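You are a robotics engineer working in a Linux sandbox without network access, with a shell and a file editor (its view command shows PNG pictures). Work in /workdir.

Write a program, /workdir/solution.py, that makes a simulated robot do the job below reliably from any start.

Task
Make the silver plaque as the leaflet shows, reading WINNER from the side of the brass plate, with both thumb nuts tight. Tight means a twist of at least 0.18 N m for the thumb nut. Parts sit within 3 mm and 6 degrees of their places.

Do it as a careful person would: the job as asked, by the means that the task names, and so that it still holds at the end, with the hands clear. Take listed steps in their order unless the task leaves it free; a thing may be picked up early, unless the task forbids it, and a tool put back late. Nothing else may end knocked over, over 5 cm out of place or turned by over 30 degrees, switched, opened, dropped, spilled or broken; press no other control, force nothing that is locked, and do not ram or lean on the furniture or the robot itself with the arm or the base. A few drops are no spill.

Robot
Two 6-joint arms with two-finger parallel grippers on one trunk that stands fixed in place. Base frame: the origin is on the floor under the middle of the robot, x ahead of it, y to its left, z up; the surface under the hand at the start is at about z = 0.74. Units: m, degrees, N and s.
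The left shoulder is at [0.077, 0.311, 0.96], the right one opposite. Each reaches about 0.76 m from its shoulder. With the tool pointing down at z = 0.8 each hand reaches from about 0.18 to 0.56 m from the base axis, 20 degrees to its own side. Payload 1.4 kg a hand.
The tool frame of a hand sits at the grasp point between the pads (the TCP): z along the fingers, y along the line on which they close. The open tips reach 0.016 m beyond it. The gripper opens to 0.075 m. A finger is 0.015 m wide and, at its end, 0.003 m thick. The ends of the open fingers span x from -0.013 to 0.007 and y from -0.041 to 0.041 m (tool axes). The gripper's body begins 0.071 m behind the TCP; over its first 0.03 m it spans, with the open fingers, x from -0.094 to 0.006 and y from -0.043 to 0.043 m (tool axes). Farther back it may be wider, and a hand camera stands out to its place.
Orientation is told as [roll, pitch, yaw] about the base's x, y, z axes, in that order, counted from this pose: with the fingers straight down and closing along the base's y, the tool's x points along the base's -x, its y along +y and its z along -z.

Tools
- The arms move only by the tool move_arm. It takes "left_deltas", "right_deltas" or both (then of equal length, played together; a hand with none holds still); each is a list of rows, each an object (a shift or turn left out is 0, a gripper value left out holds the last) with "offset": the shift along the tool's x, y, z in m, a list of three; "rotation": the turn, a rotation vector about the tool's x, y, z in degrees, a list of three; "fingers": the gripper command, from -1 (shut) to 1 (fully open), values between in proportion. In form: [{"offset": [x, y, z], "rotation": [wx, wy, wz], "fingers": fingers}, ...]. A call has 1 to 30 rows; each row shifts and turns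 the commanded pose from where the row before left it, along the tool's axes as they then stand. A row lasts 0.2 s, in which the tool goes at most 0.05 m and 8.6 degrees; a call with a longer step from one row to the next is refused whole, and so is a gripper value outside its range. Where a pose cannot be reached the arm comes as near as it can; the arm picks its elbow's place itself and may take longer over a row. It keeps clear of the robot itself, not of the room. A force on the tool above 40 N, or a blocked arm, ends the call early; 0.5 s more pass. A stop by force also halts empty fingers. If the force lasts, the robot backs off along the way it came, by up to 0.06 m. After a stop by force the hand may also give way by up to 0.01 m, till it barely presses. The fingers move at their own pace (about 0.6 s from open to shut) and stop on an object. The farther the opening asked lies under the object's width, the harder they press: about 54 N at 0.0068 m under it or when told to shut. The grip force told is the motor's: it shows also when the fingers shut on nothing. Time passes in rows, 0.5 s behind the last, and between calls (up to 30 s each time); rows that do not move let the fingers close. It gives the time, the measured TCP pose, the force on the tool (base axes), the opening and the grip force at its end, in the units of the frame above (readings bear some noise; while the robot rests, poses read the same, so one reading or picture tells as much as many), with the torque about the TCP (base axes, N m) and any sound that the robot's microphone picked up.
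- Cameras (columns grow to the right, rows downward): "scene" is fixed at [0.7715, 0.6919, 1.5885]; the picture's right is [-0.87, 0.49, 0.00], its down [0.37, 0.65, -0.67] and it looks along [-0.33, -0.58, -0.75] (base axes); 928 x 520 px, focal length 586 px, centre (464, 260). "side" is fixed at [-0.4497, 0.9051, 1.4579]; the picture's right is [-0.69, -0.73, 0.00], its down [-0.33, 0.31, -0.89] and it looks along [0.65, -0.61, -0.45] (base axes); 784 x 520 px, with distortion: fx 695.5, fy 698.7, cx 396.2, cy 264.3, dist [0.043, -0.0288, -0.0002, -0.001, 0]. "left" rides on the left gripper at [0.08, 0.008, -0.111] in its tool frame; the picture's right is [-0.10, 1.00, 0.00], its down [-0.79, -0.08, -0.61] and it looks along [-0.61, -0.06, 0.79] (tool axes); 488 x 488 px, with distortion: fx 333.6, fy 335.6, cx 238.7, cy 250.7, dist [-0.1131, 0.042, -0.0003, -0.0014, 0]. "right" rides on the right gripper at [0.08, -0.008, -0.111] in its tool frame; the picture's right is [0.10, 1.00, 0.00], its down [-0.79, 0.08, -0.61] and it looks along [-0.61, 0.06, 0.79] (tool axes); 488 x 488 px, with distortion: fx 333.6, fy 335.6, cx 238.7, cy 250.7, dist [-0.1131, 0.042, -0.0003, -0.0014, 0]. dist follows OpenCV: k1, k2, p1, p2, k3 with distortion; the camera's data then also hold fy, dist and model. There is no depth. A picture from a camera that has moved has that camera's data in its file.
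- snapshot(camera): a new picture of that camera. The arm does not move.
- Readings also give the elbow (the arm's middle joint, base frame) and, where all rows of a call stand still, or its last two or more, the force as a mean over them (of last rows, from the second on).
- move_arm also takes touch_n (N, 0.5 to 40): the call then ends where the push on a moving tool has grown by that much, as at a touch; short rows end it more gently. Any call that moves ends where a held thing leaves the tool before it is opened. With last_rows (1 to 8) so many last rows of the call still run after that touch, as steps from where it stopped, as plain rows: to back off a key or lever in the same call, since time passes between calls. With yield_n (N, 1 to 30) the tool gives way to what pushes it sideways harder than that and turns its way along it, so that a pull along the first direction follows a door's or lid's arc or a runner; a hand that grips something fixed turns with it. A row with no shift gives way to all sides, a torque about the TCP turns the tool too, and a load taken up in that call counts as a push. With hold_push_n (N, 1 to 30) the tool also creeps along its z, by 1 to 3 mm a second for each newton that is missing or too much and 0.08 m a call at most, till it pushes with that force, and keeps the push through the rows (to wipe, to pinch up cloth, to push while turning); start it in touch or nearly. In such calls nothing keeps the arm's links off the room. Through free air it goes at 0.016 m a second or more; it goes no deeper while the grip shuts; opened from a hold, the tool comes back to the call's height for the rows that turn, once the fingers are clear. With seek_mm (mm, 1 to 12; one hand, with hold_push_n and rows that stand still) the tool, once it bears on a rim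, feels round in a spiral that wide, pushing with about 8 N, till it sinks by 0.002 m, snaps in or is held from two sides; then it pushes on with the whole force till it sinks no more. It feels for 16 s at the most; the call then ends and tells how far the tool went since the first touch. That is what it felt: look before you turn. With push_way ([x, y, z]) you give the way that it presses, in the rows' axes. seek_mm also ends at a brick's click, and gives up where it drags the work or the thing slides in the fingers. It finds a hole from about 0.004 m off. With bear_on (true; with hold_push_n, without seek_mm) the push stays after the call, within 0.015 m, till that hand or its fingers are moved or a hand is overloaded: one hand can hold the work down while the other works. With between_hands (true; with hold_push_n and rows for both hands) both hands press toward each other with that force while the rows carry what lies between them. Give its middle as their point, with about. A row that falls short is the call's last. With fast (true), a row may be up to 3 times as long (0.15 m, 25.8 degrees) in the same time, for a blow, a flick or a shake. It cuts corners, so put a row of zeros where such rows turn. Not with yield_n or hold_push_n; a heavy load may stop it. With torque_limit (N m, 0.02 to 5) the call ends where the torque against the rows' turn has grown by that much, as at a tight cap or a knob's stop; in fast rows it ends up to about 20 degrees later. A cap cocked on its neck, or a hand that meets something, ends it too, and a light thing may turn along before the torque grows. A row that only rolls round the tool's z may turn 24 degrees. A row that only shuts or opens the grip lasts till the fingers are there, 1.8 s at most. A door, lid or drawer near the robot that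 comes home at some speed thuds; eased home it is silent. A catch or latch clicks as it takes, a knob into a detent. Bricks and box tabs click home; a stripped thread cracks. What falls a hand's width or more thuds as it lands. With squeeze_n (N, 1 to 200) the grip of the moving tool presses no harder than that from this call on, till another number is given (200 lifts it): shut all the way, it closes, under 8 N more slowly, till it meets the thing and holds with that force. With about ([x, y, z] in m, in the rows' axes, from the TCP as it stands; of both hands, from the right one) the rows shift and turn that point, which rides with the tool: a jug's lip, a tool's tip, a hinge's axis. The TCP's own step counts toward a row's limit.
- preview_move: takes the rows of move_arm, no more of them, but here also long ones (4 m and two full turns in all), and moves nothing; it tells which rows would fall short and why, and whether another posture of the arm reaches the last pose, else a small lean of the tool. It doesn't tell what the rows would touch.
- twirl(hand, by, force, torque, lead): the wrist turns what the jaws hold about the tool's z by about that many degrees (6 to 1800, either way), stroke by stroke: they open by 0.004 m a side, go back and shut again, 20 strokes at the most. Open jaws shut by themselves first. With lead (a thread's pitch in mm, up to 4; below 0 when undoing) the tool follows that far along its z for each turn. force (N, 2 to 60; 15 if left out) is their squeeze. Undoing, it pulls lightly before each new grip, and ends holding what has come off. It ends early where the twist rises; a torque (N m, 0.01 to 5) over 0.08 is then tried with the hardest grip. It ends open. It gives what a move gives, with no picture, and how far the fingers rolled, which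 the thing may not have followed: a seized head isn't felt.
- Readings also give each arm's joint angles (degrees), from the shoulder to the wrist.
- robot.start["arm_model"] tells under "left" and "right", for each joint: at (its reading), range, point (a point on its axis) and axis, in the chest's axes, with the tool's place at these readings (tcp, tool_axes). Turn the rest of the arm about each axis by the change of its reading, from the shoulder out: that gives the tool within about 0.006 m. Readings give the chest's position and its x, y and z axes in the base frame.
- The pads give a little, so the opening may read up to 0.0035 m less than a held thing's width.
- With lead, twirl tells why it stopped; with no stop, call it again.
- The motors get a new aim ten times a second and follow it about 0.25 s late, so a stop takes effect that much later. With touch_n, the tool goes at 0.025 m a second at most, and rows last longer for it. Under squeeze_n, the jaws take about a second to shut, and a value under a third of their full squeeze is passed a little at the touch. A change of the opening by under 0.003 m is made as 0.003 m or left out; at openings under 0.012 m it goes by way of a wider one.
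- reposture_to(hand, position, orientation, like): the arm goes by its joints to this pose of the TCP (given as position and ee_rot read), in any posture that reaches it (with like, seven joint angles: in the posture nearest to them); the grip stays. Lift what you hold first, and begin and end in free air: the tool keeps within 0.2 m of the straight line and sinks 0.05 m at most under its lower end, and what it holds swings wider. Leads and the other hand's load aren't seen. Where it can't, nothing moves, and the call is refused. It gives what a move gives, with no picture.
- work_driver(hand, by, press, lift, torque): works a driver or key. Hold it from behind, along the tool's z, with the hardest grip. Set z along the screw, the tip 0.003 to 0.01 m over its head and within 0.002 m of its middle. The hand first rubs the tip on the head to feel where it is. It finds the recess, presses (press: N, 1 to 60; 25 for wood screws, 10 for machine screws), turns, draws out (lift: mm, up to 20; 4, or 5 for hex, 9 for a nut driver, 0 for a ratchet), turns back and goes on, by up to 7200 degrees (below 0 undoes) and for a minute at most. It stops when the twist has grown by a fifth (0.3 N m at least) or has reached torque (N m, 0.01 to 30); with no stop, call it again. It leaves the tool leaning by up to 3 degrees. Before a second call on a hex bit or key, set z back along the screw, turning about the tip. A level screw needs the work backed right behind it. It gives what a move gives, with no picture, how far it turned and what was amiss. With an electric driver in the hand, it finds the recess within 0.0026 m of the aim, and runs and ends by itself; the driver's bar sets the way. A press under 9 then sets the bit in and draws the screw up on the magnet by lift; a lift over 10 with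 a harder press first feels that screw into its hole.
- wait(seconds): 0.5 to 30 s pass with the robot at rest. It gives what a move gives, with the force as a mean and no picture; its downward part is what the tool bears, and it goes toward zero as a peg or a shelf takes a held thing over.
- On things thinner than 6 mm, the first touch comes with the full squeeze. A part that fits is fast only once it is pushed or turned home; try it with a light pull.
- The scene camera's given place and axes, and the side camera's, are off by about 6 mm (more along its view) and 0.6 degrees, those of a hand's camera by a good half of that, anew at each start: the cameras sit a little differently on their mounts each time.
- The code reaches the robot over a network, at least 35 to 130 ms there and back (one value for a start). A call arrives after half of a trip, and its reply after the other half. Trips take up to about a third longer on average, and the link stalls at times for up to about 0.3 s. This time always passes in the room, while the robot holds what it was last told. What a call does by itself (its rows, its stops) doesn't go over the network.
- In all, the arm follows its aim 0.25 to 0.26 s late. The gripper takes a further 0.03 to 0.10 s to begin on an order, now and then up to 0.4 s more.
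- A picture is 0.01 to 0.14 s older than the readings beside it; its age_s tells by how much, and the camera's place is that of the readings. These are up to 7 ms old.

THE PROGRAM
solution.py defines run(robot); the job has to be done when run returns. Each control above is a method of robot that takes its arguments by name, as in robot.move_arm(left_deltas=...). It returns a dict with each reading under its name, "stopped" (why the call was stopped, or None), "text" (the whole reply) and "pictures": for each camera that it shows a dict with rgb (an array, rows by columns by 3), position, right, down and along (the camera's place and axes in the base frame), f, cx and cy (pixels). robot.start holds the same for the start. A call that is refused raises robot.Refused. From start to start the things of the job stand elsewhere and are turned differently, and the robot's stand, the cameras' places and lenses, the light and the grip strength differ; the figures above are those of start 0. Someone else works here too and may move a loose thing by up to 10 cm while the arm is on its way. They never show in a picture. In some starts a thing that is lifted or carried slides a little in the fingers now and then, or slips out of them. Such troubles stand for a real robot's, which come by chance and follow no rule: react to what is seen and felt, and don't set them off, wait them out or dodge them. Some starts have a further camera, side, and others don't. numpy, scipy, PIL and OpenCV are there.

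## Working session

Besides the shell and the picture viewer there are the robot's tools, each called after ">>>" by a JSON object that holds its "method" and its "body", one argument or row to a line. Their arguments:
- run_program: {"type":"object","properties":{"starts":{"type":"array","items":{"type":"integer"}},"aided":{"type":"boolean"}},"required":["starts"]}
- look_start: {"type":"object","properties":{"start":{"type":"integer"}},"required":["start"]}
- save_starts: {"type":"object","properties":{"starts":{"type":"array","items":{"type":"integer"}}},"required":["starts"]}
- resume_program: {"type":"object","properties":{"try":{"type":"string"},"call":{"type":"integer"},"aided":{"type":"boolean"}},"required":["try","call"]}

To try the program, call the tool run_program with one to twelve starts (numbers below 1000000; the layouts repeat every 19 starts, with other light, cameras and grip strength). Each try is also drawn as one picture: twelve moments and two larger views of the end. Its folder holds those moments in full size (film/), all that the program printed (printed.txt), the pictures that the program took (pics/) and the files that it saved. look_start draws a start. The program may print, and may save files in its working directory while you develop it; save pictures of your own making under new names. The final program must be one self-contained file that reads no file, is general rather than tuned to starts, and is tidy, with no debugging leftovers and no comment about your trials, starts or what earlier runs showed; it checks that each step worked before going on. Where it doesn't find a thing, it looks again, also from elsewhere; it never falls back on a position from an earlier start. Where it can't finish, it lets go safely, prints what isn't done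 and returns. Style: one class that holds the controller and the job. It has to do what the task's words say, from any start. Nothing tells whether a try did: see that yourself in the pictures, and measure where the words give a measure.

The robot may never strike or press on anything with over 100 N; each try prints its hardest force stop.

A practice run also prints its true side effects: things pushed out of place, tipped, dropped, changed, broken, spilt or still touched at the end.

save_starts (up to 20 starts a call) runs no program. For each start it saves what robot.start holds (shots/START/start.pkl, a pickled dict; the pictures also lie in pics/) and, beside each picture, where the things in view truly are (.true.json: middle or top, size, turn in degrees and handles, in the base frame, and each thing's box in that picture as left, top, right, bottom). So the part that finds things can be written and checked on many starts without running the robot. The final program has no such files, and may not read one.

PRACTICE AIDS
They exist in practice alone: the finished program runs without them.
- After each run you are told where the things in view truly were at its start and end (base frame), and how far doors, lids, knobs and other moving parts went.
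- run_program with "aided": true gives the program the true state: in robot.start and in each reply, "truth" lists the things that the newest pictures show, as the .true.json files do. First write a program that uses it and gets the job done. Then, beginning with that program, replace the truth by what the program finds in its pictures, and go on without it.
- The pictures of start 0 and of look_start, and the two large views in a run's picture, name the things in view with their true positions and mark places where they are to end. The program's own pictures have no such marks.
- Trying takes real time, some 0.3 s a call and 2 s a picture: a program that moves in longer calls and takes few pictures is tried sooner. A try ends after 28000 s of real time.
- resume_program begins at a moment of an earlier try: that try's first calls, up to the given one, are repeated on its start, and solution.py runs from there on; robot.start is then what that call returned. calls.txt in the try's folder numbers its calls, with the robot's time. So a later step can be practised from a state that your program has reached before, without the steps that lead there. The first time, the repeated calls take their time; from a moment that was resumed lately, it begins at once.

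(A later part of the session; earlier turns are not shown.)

```bash
cd /workdir; wc -l src/*.py; cat src/a_head.py; cat src/h_job.py
```

```text
   191 src/a_head.py
   201 src/b_shapes.py
   264 src/c_core.py
   196 src/d_vision.py
   203 src/e_find.py
   348 src/f_move.py
   163 src/g_hold.py
   436 src/h_job.py
  2002 total
"""Builds the silver WINNER plaque.

The hand cameras track the parts by their edges. One Kalman filter holds the
poses of all parts together with the errors of both arms, so that the arms are
calibrated as they work. The base is lifted onto the strip rest, where the
hands reach it from straight above, and is carried home when it is finished.

Shapes are written in millimetres and degrees; poses are 4x4 matrices in metres.
A part's x runs the way that the plaque is read, its y up the letters.
"""
from contextlib import suppress
from functools import partial
from itertools import product
from types import SimpleNamespace

import cv2
import numpy as np
from scipy.spatial import ConvexHull
from scipy.spatial.transform import Rotation

MM, DEG = 1e-3, np.pi / 180
HANDS = ('left', 'right')
JOINTS = [0, 1, 3, 4, 5, 6]
UPRIGHT = np.array([0, 0, 0, 0, 90 * DEG, 0])
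DOWN = np.diag([-1.0, 1, -1, 1])
UP, SLANTS = (0, 0, 1), [(0.6, 0, 0.8), (-0.6, 0, 0.8), (0, 0.6, 0.8), (0, -0.6, 0.8)]
TABLE = 0.74
OPEN = 75
LAG = np.array([0.28, 0.8, 0.7, 0.5, 0.45, 0.35]) * DEG
STIFFNESS = np.array([80, 80, 80, 13, 13, 13])
STUD, PITCH, STRIP = 168, 35, 8
ENDS = (-1, 1)
STRIPS = ('backing', 'window')
BIG = (*STRIPS, 'base')
HOVER, REGRASP, TRIES = 32, 4, 6
HOME, FAR, NEAR = 171, 72, -28
TILES = {1: 'W', 2: 'I', 3: 'N', 4: 'N', 5: 'E', 6: 'R', 0: 'star', 7: 'star'}
NUT_GRIP, TWIST = 12, 0.45
RED, SILVER, BLUE, INK, BRASS, WOOD, ANY = range(7)


def shift(x=0, y=0, z=0):
    """A translation by millimetres."""
    pose = np.eye(4)
    pose[:3, 3] = x * MM, y * MM, z * MM
    return pose


def step(six):
    """The pose of a translation (m) and a rotation vector (rad)."""
    pose = np.eye(4)
    pose[:3, :3] = cv2.Rodrigues(np.array(six[3:], float))[0]
    pose[:3, 3] = six[:3]
    return pose


def turn(axis, degrees):
    """A rotation about 'x', 'y' or 'z'."""
    return step(np.eye(6)[3 + 'xyz'.index(axis)] * degrees * DEG)


def inv(pose):
    return np.linalg.inv(pose)


def gap(start, end):
    """The six numbers for which start @ step(six) is end."""
    pose = inv(start) @ end
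    return np.r_[pose[:3, 3], cv2.Rodrigues(pose[:3, :3].copy())[0].ravel()]


def level(pose, height):
    """The pose laid flat, at a height in millimetres."""
    return shift(*pose[:2, 3] / MM, height) @ turn('z', np.arctan2(pose[1, 0], pose[0, 0]) / DEG)


def adjoint(pose):
    """Maps a small step of a frame to that of a frame fixed to it at pose."""
    matrix = np.zeros((6, 6))
    matrix[:3, :3] = matrix[3:, 3:] = pose[:3, :3].T
    matrix[:3, 3:] = pose[:3, :3].T @ np.cross(np.eye(3), pose[:3, 3]).T
    return matrix


def spread(millimetres, degrees):
    """Standard deviations of a pose; each argument is one number or three."""
    return np.r_[np.ones(3) * millimetres * MM, np.ones(3) * degrees * DEG]


def turned(sigma, pose):
    """The covariance, in a pose's own axes, of deviations along its parent's axes."""
    axes = np.kron(np.eye(2), pose[:3, :3])
    return axes.T * sigma ** 2 @ axes


def carry(pose, points):
    return points @ np.swapaxes(pose[..., :3, :3], -1, -2) + pose[..., None, :3, 3]


def unit(vectors):
    return vectors / (np.linalg.norm(vectors, axis=-1, keepdims=True) + 1e-12)


def tilt_of(pose):
    """The angle in degrees between a pose's z and that of its parent."""
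    return np.arccos(np.clip(pose[..., 2, 2], -1, 1)) / DEG


def hover(tool):
    """The tool's pose as nearly straight above this one as its jaws allow."""
    return tool @ shift(*unit(tool[2, :3] * [1, 0, 1]) * HOVER)


def lookup(image, pixels):
    """The image's values at an array of pixel positions."""
    pixels = np.asarray(pixels, np.float32)
    rows = pixels.reshape(-1, pixels.shape[-2], 2)
    values = cv2.remap(image, rows, None, cv2.INTER_LINEAR, borderMode=cv2.BORDER_REPLICATE)
    return values.reshape(pixels.shape[:-1] + image.shape[2:])


def oblong(length, width, x=0, y=0, radius=0):
    corners = np.array([[1, -1], [1, 1], [-1, 1], [-1, -1]]) * [length / 2 - radius, width / 2 - radius]
    if radius:
        angles = (np.arange(4)[:, None] + np.linspace(-1, 0, 4)) * np.pi / 2
        corners = corners[:, None] + radius * np.stack([np.cos(angles), np.sin(angles)], -1)
    return corners.reshape(-1, 2) + [x, y]


def circle(radius, x=0, sides=16):
    """A polygon whose sides touch the circle."""
    angles = np.arange(sides) * 2 * np.pi / sides
    return radius / np.cos(np.pi / sides) * np.c_[np.cos(angles), np.sin(angles)] + [x, 0]


def edge(start, end, colour, spacing=3, seen=(0, 0, 0), unseen=(0, 0, 0), radius=0):
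    """Samples of a straight edge that has the colour on its left.

    A row holds point, direction, the normal of a face that has to be seen, that of
    one that has to be unseen, the radius to which the edge is rounded, and colour.
    """
    start, end = np.array(start, float), np.array(end, float)
    count = max(1, round(np.linalg.norm(end - start) / spacing))
    return np.array([[*(start + (end - start) * (k + 0.5) / count) * MM, *unit(end - start),
                      *seen, *unseen, radius * MM, colour] for k in range(count)])


def rim(outline, z, colour, spacing=3, hole=False, facing=1, radius=0):
    """Samples round a level face; a rounded rim shows only against what is behind it."""
    points = np.c_[outline, np.full(len(outline), z)][::-facing if hole else facing]
    return np.vstack([
        edge(a, b, colour, spacing, (0, 0, facing), np.cross(unit(b - a), (0, 0, bool(radius))), radius)
        for a, b in zip(points, np.roll(points, -1, 0))])


def flanks(outline, height):
    """Samples round the upright faces of a block, for views that show little of its top."""
    samples = []
    for a, b in zip(outline, np.roll(outline, -1, 0)):
        corners = [(*a, 0), (*b, 0), (*b, height), (*a, height)]
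        normal = np.cross(unit(np.r_[b - a, 0]), (0, 0, 1))
        samples += [edge(corners[k - 1], corners[k], ANY, 2.5, normal, (0, 0, 1) - normal) for k in range(4)]
    return np.vstack(samples)


def barrel(x, radius, bottom, top, colour):
    """Samples of both outlines of an upright cylinder."""
    ends = [(x, 0, bottom), (x, 0, top)]
    return np.vstack([edge(*ends[::way], colour, 2, radius=radius) for way in (1, -1)])


def solid(corners):
    """The convex hull of the corners, as ten planes with outward normals."""
    planes = np.unique(ConvexHull(np.array(corners) * MM).equations.round(6), axis=0)
    return np.vstack([planes, np.tile([0, 0, 0, -1.0], (10 - len(planes), 1))])


def prism(outline, bottom, top):
    return solid([(x, y, z) for x, y in outline for z in (bottom, top)])


def cloud(outline, bottom, top, count=1):
    """Points round the lower and upper face of a prism."""
    ring = np.vstack([np.linspace(a, b, count, endpoint=False) for a, b in zip(outline, np.roll(outline, -1, 0))])
    return np.array([(x, y, z) for x, y in ring for z in (bottom, top)]) * MM


def model(edges=(), solids=(), **more):
    return SimpleNamespace(edges=np.vstack([np.zeros((0, 14)), *edges]),
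                           solids=np.array(solids).reshape(-1, 10, 4), **more)

    # ------------------------------------------------- the base and the strips

    def take_up(self, name, goal, handles):
        """Grips a long thing near both ends, so that it can be brought to a pose on the bench."""
        moves = [self.plan(name, [self.where('bench') @ goal], (), handles[-self.arms[hand].side], [hand])
                 for hand in HANDS]
        if None in moves or not self.grip(name, moves, 50):
            return False
        self.burden, self.things[name].origin = name, self.things[name].local
        for move in moves:
            arm = self.arms[move.hand]
            arm.weight, arm.width, arm.release = self.things[name].model.weight / 2, move.width, move.release
            self.holds[move.hand] = self.relative(name, move.hand)[0] if name == 'base' else self.caught(name, move)
        return True

    def bearers(self, pose):
        """The tools' poses that give the thing in both hands this pose on the bench."""
        return {hand: self.where('bench') @ pose @ hold for hand, hold in self.holds.items()}

    def reckon(self, name):
        """Places the thing that both hands hold by where they are; False if one has lost it."""
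        marks = np.eye(3) * 20 * MM
        own = np.vstack([carry(hold, marks) for hold in self.holds.values()])
        seen = np.vstack([carry(self.relative('bench', hand)[0], marks) for hand in self.holds])
        pose = np.eye(4)
        pose[:3, :3] = Rotation.align_vectors(seen - seen.mean(0), own - own.mean(0))[0].as_matrix()
        pose[:3, 3] = seen.mean(0) - pose[:3, :3] @ own.mean(0)
        self.attach(name, 'bench', spread(1, [1.5, 0.3, 0.3]), pose)
        return all(self.gripping(hand, self.arms[hand].width) for hand in self.holds)

    def bear(self, name, pose, pace=6, **options):
        """Moves a thing with both hands to a pose on the bench."""
        done = self.glide(self.bearers(pose), pace, **options)
        return self.reckon(name) and done

    def heave(self, name, pose):
        """Bears a thing through the air, changing the weight that the hands allow for until it is truly there."""
        for _ in range(5):
            if not self.bear(name, pose):
                return False
            sags = {hand: (tool - self.where(hand))[2, 3] / MM for hand, tool in self.bearers(pose).items()}
            if max(map(abs, sags.values())) < 3.5:
                return True
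            for hand, sag in sags.items():
                self.arms[hand].weight = np.clip(self.arms[hand].weight + 0.17 * sag, 0, 9)
        return max(sags.values()) < 6

    def ferry(self, name, goal, height):
        """Lifts the thing that both hands hold to that height, and carries it to above the goal."""
        start, end = level(self.things[name].local, height), level(goal, height)
        return all(self.heave(name, start @ step(gap(start, end) * share))
                   for share in ((0, 0.5, 1) if name == 'base' else (0, 1)))

    def turn_back(self, name):
        """After a mishap, takes a strip back while a hand still has it, or lowers the base where it is."""
        thing = self.things[name]
        empty = [hand for hand in HANDS if not self.gripping(hand, self.arms[hand].width)]
        self.say('TURN BACK', name, empty)
        for hand in empty:
            self.arms[hand].weight = 0
            self.fingers({hand: self.arms[hand].release})
        if name == 'base':
            way = [level(thing.local, 30)]
        else:
            way = [level(thing.local, 72), level(thing.origin, 72), thing.origin] * (len(empty) < 2)
        for pose in way:
            self.bear(name, pose)

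    def set_down(self, name):
        """Lowers the thing that both hands hold till it rests, and lets go; tells whether it is then seen."""
        load = np.mean([arm.weight for arm in self.arms.values()])
        self.glide({hand: self.where(hand) for hand in HANDS}, press=np.array([0.4, 0.9]) * load + 0.3)
        self.reckon(name)
        self.loosen(name, spread([1, 1, 1.5], [0.5, 0.3, 0.3]))
        self.holds = {}
        self.let_go({hand: self.arms[hand].release for hand in HANDS})
        return all([self.look(hand).get(name) for hand in HANDS]) or self.relocate(name)

    def move_to(self, name, goal, height):
        """One try at carrying a long thing, at that height, to a pose on the bench."""
        nuts = self.fitted('nut') if name == 'base' else []
        if not self.take_up(name, goal, NUT_HANDLES if nuts else self.things[name].model.handles):
            self.relocate(name)
            return False
        for hand, hold in self.holds.items() if nuts else ():
            stud = shift(-self.arms[hand].side * STUD)
            self.holds[hand] = stud @ turn('z', -2) @ inv(stud) @ hold
        if not (self.ferry(name, goal, height) and self.bear(name, shift(z=1.5) @ goal, 4)):
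            self.turn_back(name)
        seen = self.set_down(name)
        self.say('moved', name, gap(goal, self.things[name].local) / spread(1, 1))
        if not seen or (np.abs(gap(goal, self.things[name].local)) > spread([12, 9, 6], 4)).any():
            return False
        self.lay_flat(name, goal[2, 3] / MM)
        return True

    def berth(self):
        """The base's place on the rest: as far from the strips as both hands can still fit them."""
        for far in range(FAR, FAR - 13, -4):
            poses = self.where('bench') @ np.array([shift(0, far, z) for z in (34, 72)])
            costs = [self.reach_costs(poses[:, None] @ MODELS['backing'].handles[end].poses)[k].sum(0)
                     for k, end in enumerate(ENDS)]
            if all(np.isfinite(cost).any() for cost in costs):
                break
        return shift(0, far, 34)

    def holes(self, name):
        """Where a strip's holes are from the feet of their studs (mm), left and right."""
        ends = np.array([(-STUD, 0, 0), (STUD, 0, 0)])
        return carry(self.relative('base', name)[0], ends * MM) / MM - ends

    def over_studs(self, holes):
        """The pose on the bench of a strip whose holes are there."""
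        holes = np.broadcast_to(holes, (2, 3))
        _, swing, slope = (holes[1] - holes[0]) / (2 * STUD) / DEG
        return self.things['base'].local @ shift(*holes.mean(0)) @ turn('z', swing) @ turn('y', -slope)

    def watch(self, name):
        """Looks at a held thing, which may have slid in the fingers and nudged the base; False if it is not seen."""
        self.loosen(name, spread(0.3, [0.15, 0.4, 0.15]))
        self.loosen('base', spread([0.4, 0.4, 0], [0, 0, 0.1]))
        seen = any([self.look(hand).get(name) for hand in self.holds or [self.root(name)]])
        self.holds = {hand: self.relative(name, hand)[0] for hand in self.holds}
        seen or self.say('unseen in hand', name)
        return seen

    def thread(self, name, height):
        """Tries a held strip on the studs until both holes have dropped on, and lowers it."""
        for count in range(16):
            if not self.watch(name):
                return False
            holes = self.holes(name)
            self.say('holes', holes.ravel())
            low, off = holes[:, 2] < 23, np.linalg.norm(holes[:, :2], axis=1) > 10
            on = low & ~off
            if on.all():
                return self.bear(name, self.over_studs([0, 0, height + 1]), 4)
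            if (low & off).any():
                holes[~on, 2] = 36
                self.bear(name, self.over_studs(holes))
            aims = np.c_[self.random.normal(0, min(count / 3, 2.5), (2, 2)) * ~on[:, None], [19, 19]]
            done = self.sink(self.bearers(self.over_studs(aims)), dict(zip(HANDS, 15 * ~on)))
            if not (self.reckon(name) and done):
< truncated lines 345-350 >
...(name)
        base = self.things['base']
        goal = base.local @ shift(z=count * STRIP)

        def seated():
            return (np.abs(self.holes(name) - [0, 0, count * STRIP]) < [7, 7, 6]).all()

        if not seated():
            if not self.take_up(name, goal, self.things[name].model.handles):
                self.relocate(name)
                return False
            if not (self.ferry(name, goal, base.local[2, 3] / MM + 38) and self.thread(name, count * STRIP)):
                self.turn_back(name)
            seen = self.set_down(name)
            self.say('seated', self.holes(name).ravel())
            if not (seen and seated()):
                return False
        self.forget(name)
        base.kind = f'base {count + 1}'
        base.model = MODELS[base.kind]
        return True

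    # ----------------------------------------------------- the nuts and tiles

    def fitted(self, *kinds):
        return [name for name, thing in self.things.items() if thing.parent == 'base' and thing.kind in kinds]

    def occupant(self, x):
        """The part that is fitted at that place along the base, if any."""
        return next((name for name in self.fitted('nut', *STROKES) if abs(self.things[name].local[0, 3] / MM - x) < 15),
                    None)

    def fetch(self, name, goals):
        """Brings a small part to hover over one of the goals on the base; gives the last move, or None.

        A tile whose sign is unknown is only turned face up, to be read.
        """
        for _ in range(8):
            if self.things[name].kind == 'blank' and tilt_of(self.where(name)) < 45:
                break
            self.square_up(name)
            move = self.plan(name, self.where('base') @ goals)
            if move is None or move.cost > REGRASP + 1:
                spots = self.free_spots(name)
                move = self.plan(name, self.where('base') @ goals, self.where('bench') @ spots)
            self.say('fetch', name, self.middle(name) / MM, 'tilt %.0f' % tilt_of(self.where(name)), move and (move.hand, bool(move.final), round(float(move.cost), 1), move.opening))
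            if move is None or not self.take(name, move):
                return None
            parent, move.goal = ('base', goals[move.place]) if move.final else ('bench', spots[move.place - len(goals)])
            if not self.convey(name, self.where(parent) @ move.goal):
                return None
            self.watch(name)
            if move.final:
                return move
            if not (self.bring(name, self.where('bench') @ shift(z=0.5) @ move.goal, 4, press=0.5)
                    and self.leave(name, None, move.release, spread([2, 2, 0.7], [2, 2, 4])) is not False):
                return None
        return None

    def square_up(self, name):
        """A nut looks alike all round: turns its frame so that its y lies level, and keeps it out of the table."""
        thing = self.things[name]
        if thing.kind == 'nut':
            up, sunk = thing.local[2, :3], TABLE - carry(thing.local, thing.model.points)[:, 2].min()
            self.attach(name, None, spread(2, 3),
                        shift(z=max(sunk, 0) / MM) @ thing.local @ turn('z', np.arctan2(-up[1], -up[0]) / DEG))

    def recover(self, name):
        """After a failed try, puts the part back if it is still held, forgets it, and looks for it afresh."""
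        hand, thing = self.root(name), self.things[name]
        self.say('RECOVER', name, hand, hand and self.arms[hand].opening)
        if hand and self.arms[hand].opening > 12:
            self.arms[hand].width = self.arms[hand].opening
            if self.bring(name, shift(z=HOVER) @ self.where(name)) and self.convey(name, thing.origin):
                self.bring(name, shift(z=0.5) @ thing.origin, 4, press=0.5)
        place = np.r_[self.middle(name)[:2], TABLE + 0.025]
        self.forget(name)
        if hand:
            self.let_go({hand: self.arms[hand].release})
        others = len(self.loose())
        for facing in (UP, *SLANTS):
            if len(self.loose()) <= others:
                self.inspect(place, 0.22, facing=facing)

    def fit_part(self, kind, x, fit):
        """One try at finding a part and fitting it at that place along the base."""
        if not self.occupant(x):
            name = self.find(kind, (self.where('base') @ shift(x))[:3, 3])
            if name and not fit(name, x):
                self.recover(name)
        return bool(self.occupant(x))

    def fit_nut(self, hand, x):
        """One try at having a tight nut on the stud at x."""
        return self.fit_part('nut', x, self.place_nut) and self.screw(self.occupant(x), hand)

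    def place_nut(self, name, x):
        """Sets a nut on the stud at x, where it drops to the start of the thread."""
        move = self.fetch(name, np.array([shift(x, 0, 2 * STRIP) @ turn('z', yaw) for yaw in range(0, 360, 30)]))
        for _ in range(16 * bool(move)):
            if not (self.sink(self.holder(name, self.where('base') @ shift(z=5) @ move.goal), {move.hand: 13})
                    and self.gripping(move.hand, move.width)):
                return False
            self.watch(name)
            miss = gap(move.goal, self.relative('base', name)[0])[:3] / MM
            self.say('nut', miss)
            if miss[2] < 10.3 and np.hypot(*miss[:2]) < 3:
                self.attach(name, 'base', spread([0.3, 0.3, 1], [0.5, 0.5, 0]), shift(z=miss[2]) @ move.goal)
                self.let_go({move.hand: 46})
                return True
            if miss[2] < 10.3:
                self.bring(name, shift(z=18 - miss[2]) @ self.where(name))
        return False

    def stroke(self, name, hand):
        """The longest clockwise sweep round a nut that the arm can make, from flats to flats, as poses on the nut."""
        poses = np.array([shift(z=NUT_GRIP - 1) @ grip_pose(-yaw, 0) for yaw in np.arange(0, 720, 7.5)])
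        costs = self.postures(hand, self.where(name) @ poses[::4])[1]
        best = max(np.split(np.arange(len(costs)), np.flatnonzero(costs > 1.9)), key=len)[1:9]
        return poses[4 * best[0]:4 * best[-1] + 1]

    def see_nut(self, name, hand):
        """Looks at a nut on its stud, by which the base may have been dragged a little."""
        self.loosen('base', spread([2, 2, 0], [0, 0, 0.6]))
        self.loosen(name, spread([0.05, 0.05, 0.7], [0.2, 0.2, 0]))
        return self.look(hand).get(name) and tilt_of(self.things[name].local) < 12

    def screw(self, name, hand):
        """Runs a nut down its stud in strokes and tightens it; forgets the nut if it is not there."""
        poses = self.stroke(name, hand)
        self.park(HANDS[hand == 'left'])
        self.anchor(hand, self.arms[hand].aim)
        self.travel({hand: shift(z=HOVER) @ self.where(name) @ poses[0]}, {hand: 52})
        if not (self.see_nut(name, hand) or self.see_nut(name, hand)):
            self.relocate('base')
            if not self.confirm(name):
                self.recover(name)
            return False
        self.glide({hand: self.where(name) @ poses[0]})
        free, tight = True, False
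        for _ in range(28):
            height = self.things[name].local[2, 3] / MM - 2 * STRIP
            self.settle({hand: self.where(name) @ poses[0]}, 2)
            tight = not free and height < 3 and self.tighten(name, hand)
            if tight:
                break
            self.fingers({hand: 0}, squeeze_n=30)
            nut = self.where(name)
            free = self.sweep({hand: nut @ poses[self.nearest(hand, nut @ poses) + 1:]}, press=1, torque_limit=0.2)
            here = self.nearest(hand, nut @ poses)
            arm = self.arms[hand]; note = ((arm.aim - arm.q)[5] / DEG, self.state[f'{hand}_torque'][2] * 10, *gap(nut @ poses[here], self.where(hand))[:3] / MM, arm.opening)
            self.fingers({hand: 52}, squeeze_n=200)
            self.sweep({hand: nut @ poses[np.linspace(here, 0, 2 + here // 3).round().astype(int)[1:]]}, fast=True)
            seen = self.see_nut(name, hand) or self.see_nut(name, hand)
            self.say('stroke', here, len(poses), np.array(note), seen, 'nut', gap(np.eye(4), self.things[name].local)[:3] / MM, 'base', (gap(np.eye(4), self.things['base'].local) / spread(1, 1))[[0, 1, 5]])
            if not seen:
                break
            free = free and self.things[name].local[2, 3] / MM - 2 * STRIP < height - 0.15
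        self.let_go({hand: 52})
        return tight

    def nearest(self, hand, poses):
        """Which of the poses is turned most like the tool."""
        return np.argmin([np.linalg.norm(gap(self.where(hand), pose)[3:]) for pose in poses])

    def tighten(self, name, hand):
        """Twists a nut on in small steps with the hardest grip; True once it resists enough."""
        self.anchor(hand, self.arms[hand].aim)
        self.fingers({hand: 0}, squeeze_n=200)
        nut, hold, angle, twists = self.where(name), self.relative(name, hand)[0], 0, [0]
        while twists[-1] < TWIST and angle < 80:
            angle += 1.5 if twists[-1] > 0.15 else 3
            if not (self.gripping(hand, 27) and self.sweep({hand: [nut @ turn('z', -angle) @ hold]}, press=1)):
                break
            twists.append(self.state[f'{hand}_torque'][2])
            arm = self.arms[hand]; self.say('   twist %.2f' % twists[-1], 'wind %.1f turned %.1f' % ((arm.q - arm.aim)[5] / DEG, gap(nut @ hold, self.where(hand))[5] / DEG), self.state[f'{hand}_contact_force'], round(arm.opening, 1), self.state[f'{hand}_finger_force'])
        return max(twists) > 0.8 * TWIST

    def place_tile(self, name, x):
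        """Dips a tile's lowest corner into the window at x, slides it into the window's corner, and rights it there."""
        yaws = (0, 180) if self.things[name].kind in ('I', 'N', 'star') else (0,)
        move = self.fetch(name, np.array([shift(x, 0, STRIP) @ turn('z', yaw) for yaw in yaws]))
        if move is None:
            return False
        hand, side = move.hand, -self.arms[move.hand].side

        def dipped(inset, height, lean=7):
            pose = shift(x + side * (13 - inset), inset - 15, 2 * STRIP + height) @ turn('y', side * lean) \
                @ turn('x', lean) @ shift(-13 * side, 15) @ turn('z', yaws[move.place])
            return self.holder(name, self.where('base') @ pose)

        def miss():
            return gap(move.goal, self.relative('base', name)[0]) / spread(1, 1)

        for _ in range(5):
            if not (self.land(dipped(3.5, -4), {hand: 11})
                    and self.sweep({hand: [dipped(*row[:3])[hand] for row in SLIDE]}, press=SLIDE[:, 3])
                    and self.gripping(hand, move.width)):
                return False
            self.watch(name)
            self.say('tile', miss())
            if miss()[2] < 5.5 and np.abs(miss()[:2]).max() < 4:
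                break
            self.bring(name, shift(z=6) @ self.where(name))
        else:
            return False
        seen = self.leave(name, 'base', move.release, spread([0.7, 0.7, 2], [3, 3, 1])) or self.confirm(name)
        self.say('tile in', seen, miss())
        if seen and (np.abs(miss()) < [2.5, 2.5, 2.5, 4.5, 4.5, 4.5]).all():
            self.attach(name, 'base', spread([0.3, 0.3, 0.2], [0.3, 0.3, 0.7]), move.goal)
        else:
            self.attach(name, None, spread(1, 2))
        return seen

    # ---------------------------------------------------------------- the job

    def review(self):
        """Looks the plaque over, and gives up the tiles that are not seen in their windows; True if all are."""
        unseen = set(self.fitted(*STROKES))
        for x in (-70, 70, 0, -110, 110):
            if any(abs(self.things[name].local[0, 3] / MM - x) < 80 for name in unseen):
                view = self.inspect((self.where('base') @ shift(x, 0, 25))[:3, 3], 0.2)
                unseen -= {name for name in unseen if view and view.sights.get(name)
                           and abs(self.things[name].local[2, 3] / MM - STRIP) < 2.5}
        self.say('review', unseen)
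        for name in unseen:
            self.recover(name)
        return not unseen

    def steps(self):
        """The job as (what it does, one try at it), in the leaflet's order."""
        tiles = [(f'fitting {kind} in window {window + 1}',
                  partial(self.fit_part, kind, (window - 3.5) * PITCH, self.place_tile))
                 for window, kind in TILES.items()]
        return [
            ('finding the work', self.calibrate),
            ('finding the small parts', self.survey),
            ('moving the backing aside',
             lambda: self.move_to('backing', self.things['window'].local @ shift(0, -4, STRIP), 36)),
            ('lifting the base onto the rest', lambda: self.move_to('base', self.berth(), 50)),
            *((f'fitting the {name} strip', partial(self.fit_strip, name)) for name in STRIPS),
            ('bringing the base forward', partial(self.move_to, 'base', shift(0, NEAR, 34), 50)),
            *((f'tightening the {hand} nut', partial(self.fit_nut, hand, end * STUD))
              for end, hand in zip(ENDS, HANDS)),
            *tiles,
            ('checking the tiles', lambda: all(action() for _, action in tiles) and self.review()),
            ('putting the plaque back in its place', partial(self.move_to, 'base', shift(0, HOME, 24), 50)),
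            ('seeing all tiles in their windows', lambda: self.review() and len(self.fitted(*STROKES)) == len(TILES))]

    def empty_hands(self):
        """Puts down whatever is still held."""
        if self.holds:
            self.turn_back(self.burden)
            self.set_down(self.burden)
        for hand in HANDS:
            for name in self.held(hand):
                self.recover(name)
            if self.state[f'{hand}_finger_force'] > 5:
                self.let_go({hand: 52})

    def attempt(self, action):
        """Runs one try at a step; a fault in it counts as a failed try, and leaves the hands empty."""
        try:
            return action()
        except Exception as fault:
            print(f'A try broke off: {fault!r}')
            self.say('RECOVER fault', __import__('traceback').format_exc())
            with suppress(Exception):
                self.empty_hands()
            return False

    def make(self):
        """Does the job, clears the hands, and tells what is left undone.

        Up to the nuts, each step needs the one before it; the later ones are tried in any case.
        """
        undone = []
        for title, action in self.steps():
            blocked = undone and len(self.fitted('nut')) < 2
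            if blocked or not any(self.attempt(action) for _ in range(TRIES)):
                undone.append(title)
            self.check(title + ' NOT' * (title in undone))
        self.attempt(lambda: self.park(*HANDS))
        print('Not done: ' + '; '.join(undone) if undone else 'The plaque is finished.')


def run(robot):
    PlaqueMaker(robot).make()
```

```bash
cd /workdir; cat src/g_hold.py
```

```text
    # --------------------------------------------------------------- planning

    def reach_costs(self, tools):
        """How awkward the tool's poses are for each hand."""
        costs = np.full((2, *tools.shape[:-2]), np.inf)
        downward = tools[..., 2, 2] < -0.55
        for k, hand in enumerate(HANDS):
            costs[k, downward] = self.postures(hand, tools[downward])[1]
        return costs

    def crowding(self, tools, ignore):
        """A quick, lenient cost of the tool's poses for what lies under the hand or blocks its camera's view."""
        cell = 5 * MM
        grid = np.mgrid[0:200, -160:160] * cell
        heights = self.relief(grid.reshape(2, -1).T, [name for name in self.things if name not in ignore])
        heights = cv2.erode(heights.reshape(grid.shape[1:]), np.ones((3, 3)))

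        def depth(points):
            x, y, z = np.moveaxis(points, -1, 0)
            rows, columns = np.clip(np.int32(x / cell + 0.5), 0, 199), np.clip(np.int32(y / cell + 160.5), 0, 319)
            return (heights[rows, columns] - z).max(-1) / MM

        shares = np.array([[0.1], [0.2], [0.35], [0.5]]) * MM
        sight = carry(tools, shares * (80, 0, -111)) + shares * (0, 0, HOVER)
        return np.where(depth(carry(tools, HAND_CORNERS)) > 3.5, np.inf, 8 * (depth(sight) > 0))

    def room(self, hand, tool, width, ignore):
        """The cost of a grasp for what stands near it, and the opening that suits it."""
        if not np.isfinite(self.postures(hand, shift(z=HOVER) @ tool)[1]):
            return np.inf, OPEN
        options = []
        for side in (8.5, 6, 4, 2.5):
            clear = self.clearance(hand, [shift(z=3) @ tool], width + 2 * side, ignore, load=False)[0]
            options.append((5 * np.exp(-min(clear, side) / 2) - 0.01 * side if clear > 0.5 else np.inf,
                            width + 2 * side))
            if clear > side:
                break
        return min(options)

    def plan(self, name, goals, spots=(), choices=None, hands=HANDS):
        """The first move of a cheap way to bring a thing to one of the goals, or None.

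        The thing may be set down at spots on the way, to be taken anew or by the other hand.
        Only the grasps along the cheapest way are checked closely, again and again.
        """
        choices = choices or self.things[name].model.grasps
        ignore = [name] + [other for other, thing in self.things.items()
                           if self.root(other) or (thing.parent, thing.kind) == (name, 'nut')]
        poses = np.array([self.where(name), *goals, *spots])
        tools, ends = poses[:, None] @ choices.poses, slice(1, 1 + len(goals))
        costs = self.reach_costs(tools) + choices.costs / 2
        costs[[hand not in hands for hand in HANDS]] = np.inf
        costs[:, ends] = 2 * costs[:, ends] + choices.fitting
        within = np.isfinite(costs).any(0)
        costs[:, within] += self.crowding(tools[within], ignore)
        useful = np.flatnonzero(np.isfinite(costs).any((0, 1)))
        costs, openings = np.float32(np.concatenate(costs[..., useful], 1)), {}
        for count in range(2000 * bool(len(useful))):
            way, total = cheapest_way(costs, ends)
            if not way:
                break
            for place, column in set(way) - set(openings):
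                hand, k = HANDS[column // len(useful)], useful[column % len(useful)]
                cost, openings[place, column] = self.room(hand, tools[place, k], choices.widths[k], ignore)
                costs[place, column] += cost
            if sum(costs[case] for case in way) + REGRASP * (len(way) / 2 - 1) < total + 0.01 + count / 60:
                place, column = way[1]
                k = useful[column % len(useful)]
                return SimpleNamespace(hand=HANDS[column // len(useful)], grasp=choices.poses[k], cost=total,
                                       width=choices.widths[k], place=place - 1, final=place < ends.stop,
                                       opening=openings[way[0]], release=openings[way[1]])
        return None

    def free_spots(self, name):
        """Poses on the bench in which a small part could be set down; one that is upright stays so."""
        shape = self.things[name].model
        grid = np.array([(x, y, 10, 1 / MM) for x in range(-338, 339, 26) for y in range(-80, 201, 25)]) * MM
        others = [other for other in self.things if other not in (name, 'mat') and not self.root(other)]
        planes = self.planes(others, 'bench')
        room = np.min([(planes @ (grid + [0, 0, z * MM, 0]).T).max(1).min(0) for z in (0, 15)], 0)
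        rests = shape.rests[:1] if tilt_of(self.where(name)) < 45 else shape.rests
        turns = [turn('z', yaw) @ rest for rest in rests for yaw in range(0, 360, 45)]
        turns = [shift(z=-carry(pose, shape.points)[:, 2].min() / MM) @ pose for pose in turns]
        return np.array([shift(x / MM, y / MM) @ pose for x, y, _, _ in grid[room > 0.03] for pose in turns])

    # --------------------------------------------------------------- handling

    def gripping(self, hand, width):
        """Whether the fingers press on something of about that width."""
        return abs(self.arms[hand].opening - width + 1) < 3.5 and self.state[f'{hand}_finger_force'] > 5

    def grip(self, name, moves, squeeze):
        """Shuts the hands on a thing; False if it is no longer there or is not caught."""
        def tools():
            return {move.hand: self.where(name) @ move.grasp for move in moves}

        def above():
            return {hand: hover(tool) for hand, tool in tools().items()}

        openings = {move.hand: move.opening for move in moves}
        self.park(*[hand for hand in HANDS if hand not in openings])
        for hand in openings:
            self.anchor(hand, self.arms[hand].aim)
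        self.travel(above(), openings)
        for _ in range(3):
            if not any([self.look(hand).get(name) for hand in openings]) or name not in self.things:
                return False
            if all(np.linalg.norm((pose - self.where(hand))[:2, 3]) < 5 * MM for hand, pose in above().items()):
                break
            self.glide(above())
        if self.glide(tools()) and self.settle(tools(), 1.5):
            self.fingers(dict.fromkeys(openings, 0), squeeze_n=squeeze)
            if all(self.gripping(move.hand, move.width) for move in moves):
                return True
        self.let_go(openings)
        self.loosen(name, spread([2, 2, 0.2], [0.3, 0.3, 2]))
        return False

    def let_go(self, openings):
        """Takes the strain off the hands, opens them and lifts them clear."""
        for hand in openings:
            self.arms[hand].weight, self.arms[hand].trim = 0, np.zeros(2)
        self.play({hand: [self.arms[hand].q] for hand in openings})
        self.fingers(openings, squeeze_n=200)
        self.glide({hand: hover(self.where(hand)) for hand in openings}, 8)

    def caught(self, name, move):
        """The tool's pose on a thing that the fingers have centred and squared between them."""
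        x, _, z = gap(move.grasp, self.relative(name, move.hand)[0])[:3] / MM
        return move.grasp @ shift(x, 0, z)

    def take(self, name, move):
        """Picks a thing up; from then on it rides on the hand."""
        if not self.grip(name, [move], self.things[name].model.squeeze):
            return False
        arm, thing = self.arms[move.hand], self.things[name]
        thing.origin = self.where(name)
        self.attach(name, move.hand, spread([0.7, 0.5, 0.5], [0.7, 1, 0.7]), inv(self.caught(name, move)))
        arm.weight, arm.width, arm.release = thing.model.weight, move.width, move.opening
        return self.bring(name, shift(z=HOVER) @ self.where(name))

    def holder(self, name, pose):
        """The hand that holds a thing, with the tool's pose that gives the thing this pose."""
        thing = self.things[name]
        return {thing.parent: pose @ inv(thing.local)}

    def bring(self, name, pose, pace=6, **options):
        """Moves a held thing straight to a pose; False if the arm was stopped or the thing has left it."""
        hand = self.things[name].parent
        return self.glide(self.holder(name, pose), pace, **options) and self.gripping(hand, self.arms[hand].width)

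    def convey(self, name, pose):
        """Takes a held thing round all obstacles to hover over a pose; False if it does not arrive in the hand."""
        hand = self.things[name].parent
        return self.travel(self.holder(name, shift(z=HOVER) @ pose)) and self.gripping(hand, self.arms[hand].width)

    def leave(self, name, parent, opening, sigma):
        """Lets go of a held thing where it is."""
        hand = self.things[name].parent
        self.attach(name, parent, sigma)
        self.let_go({hand: opening})
        return self.look(hand).get(name)
```

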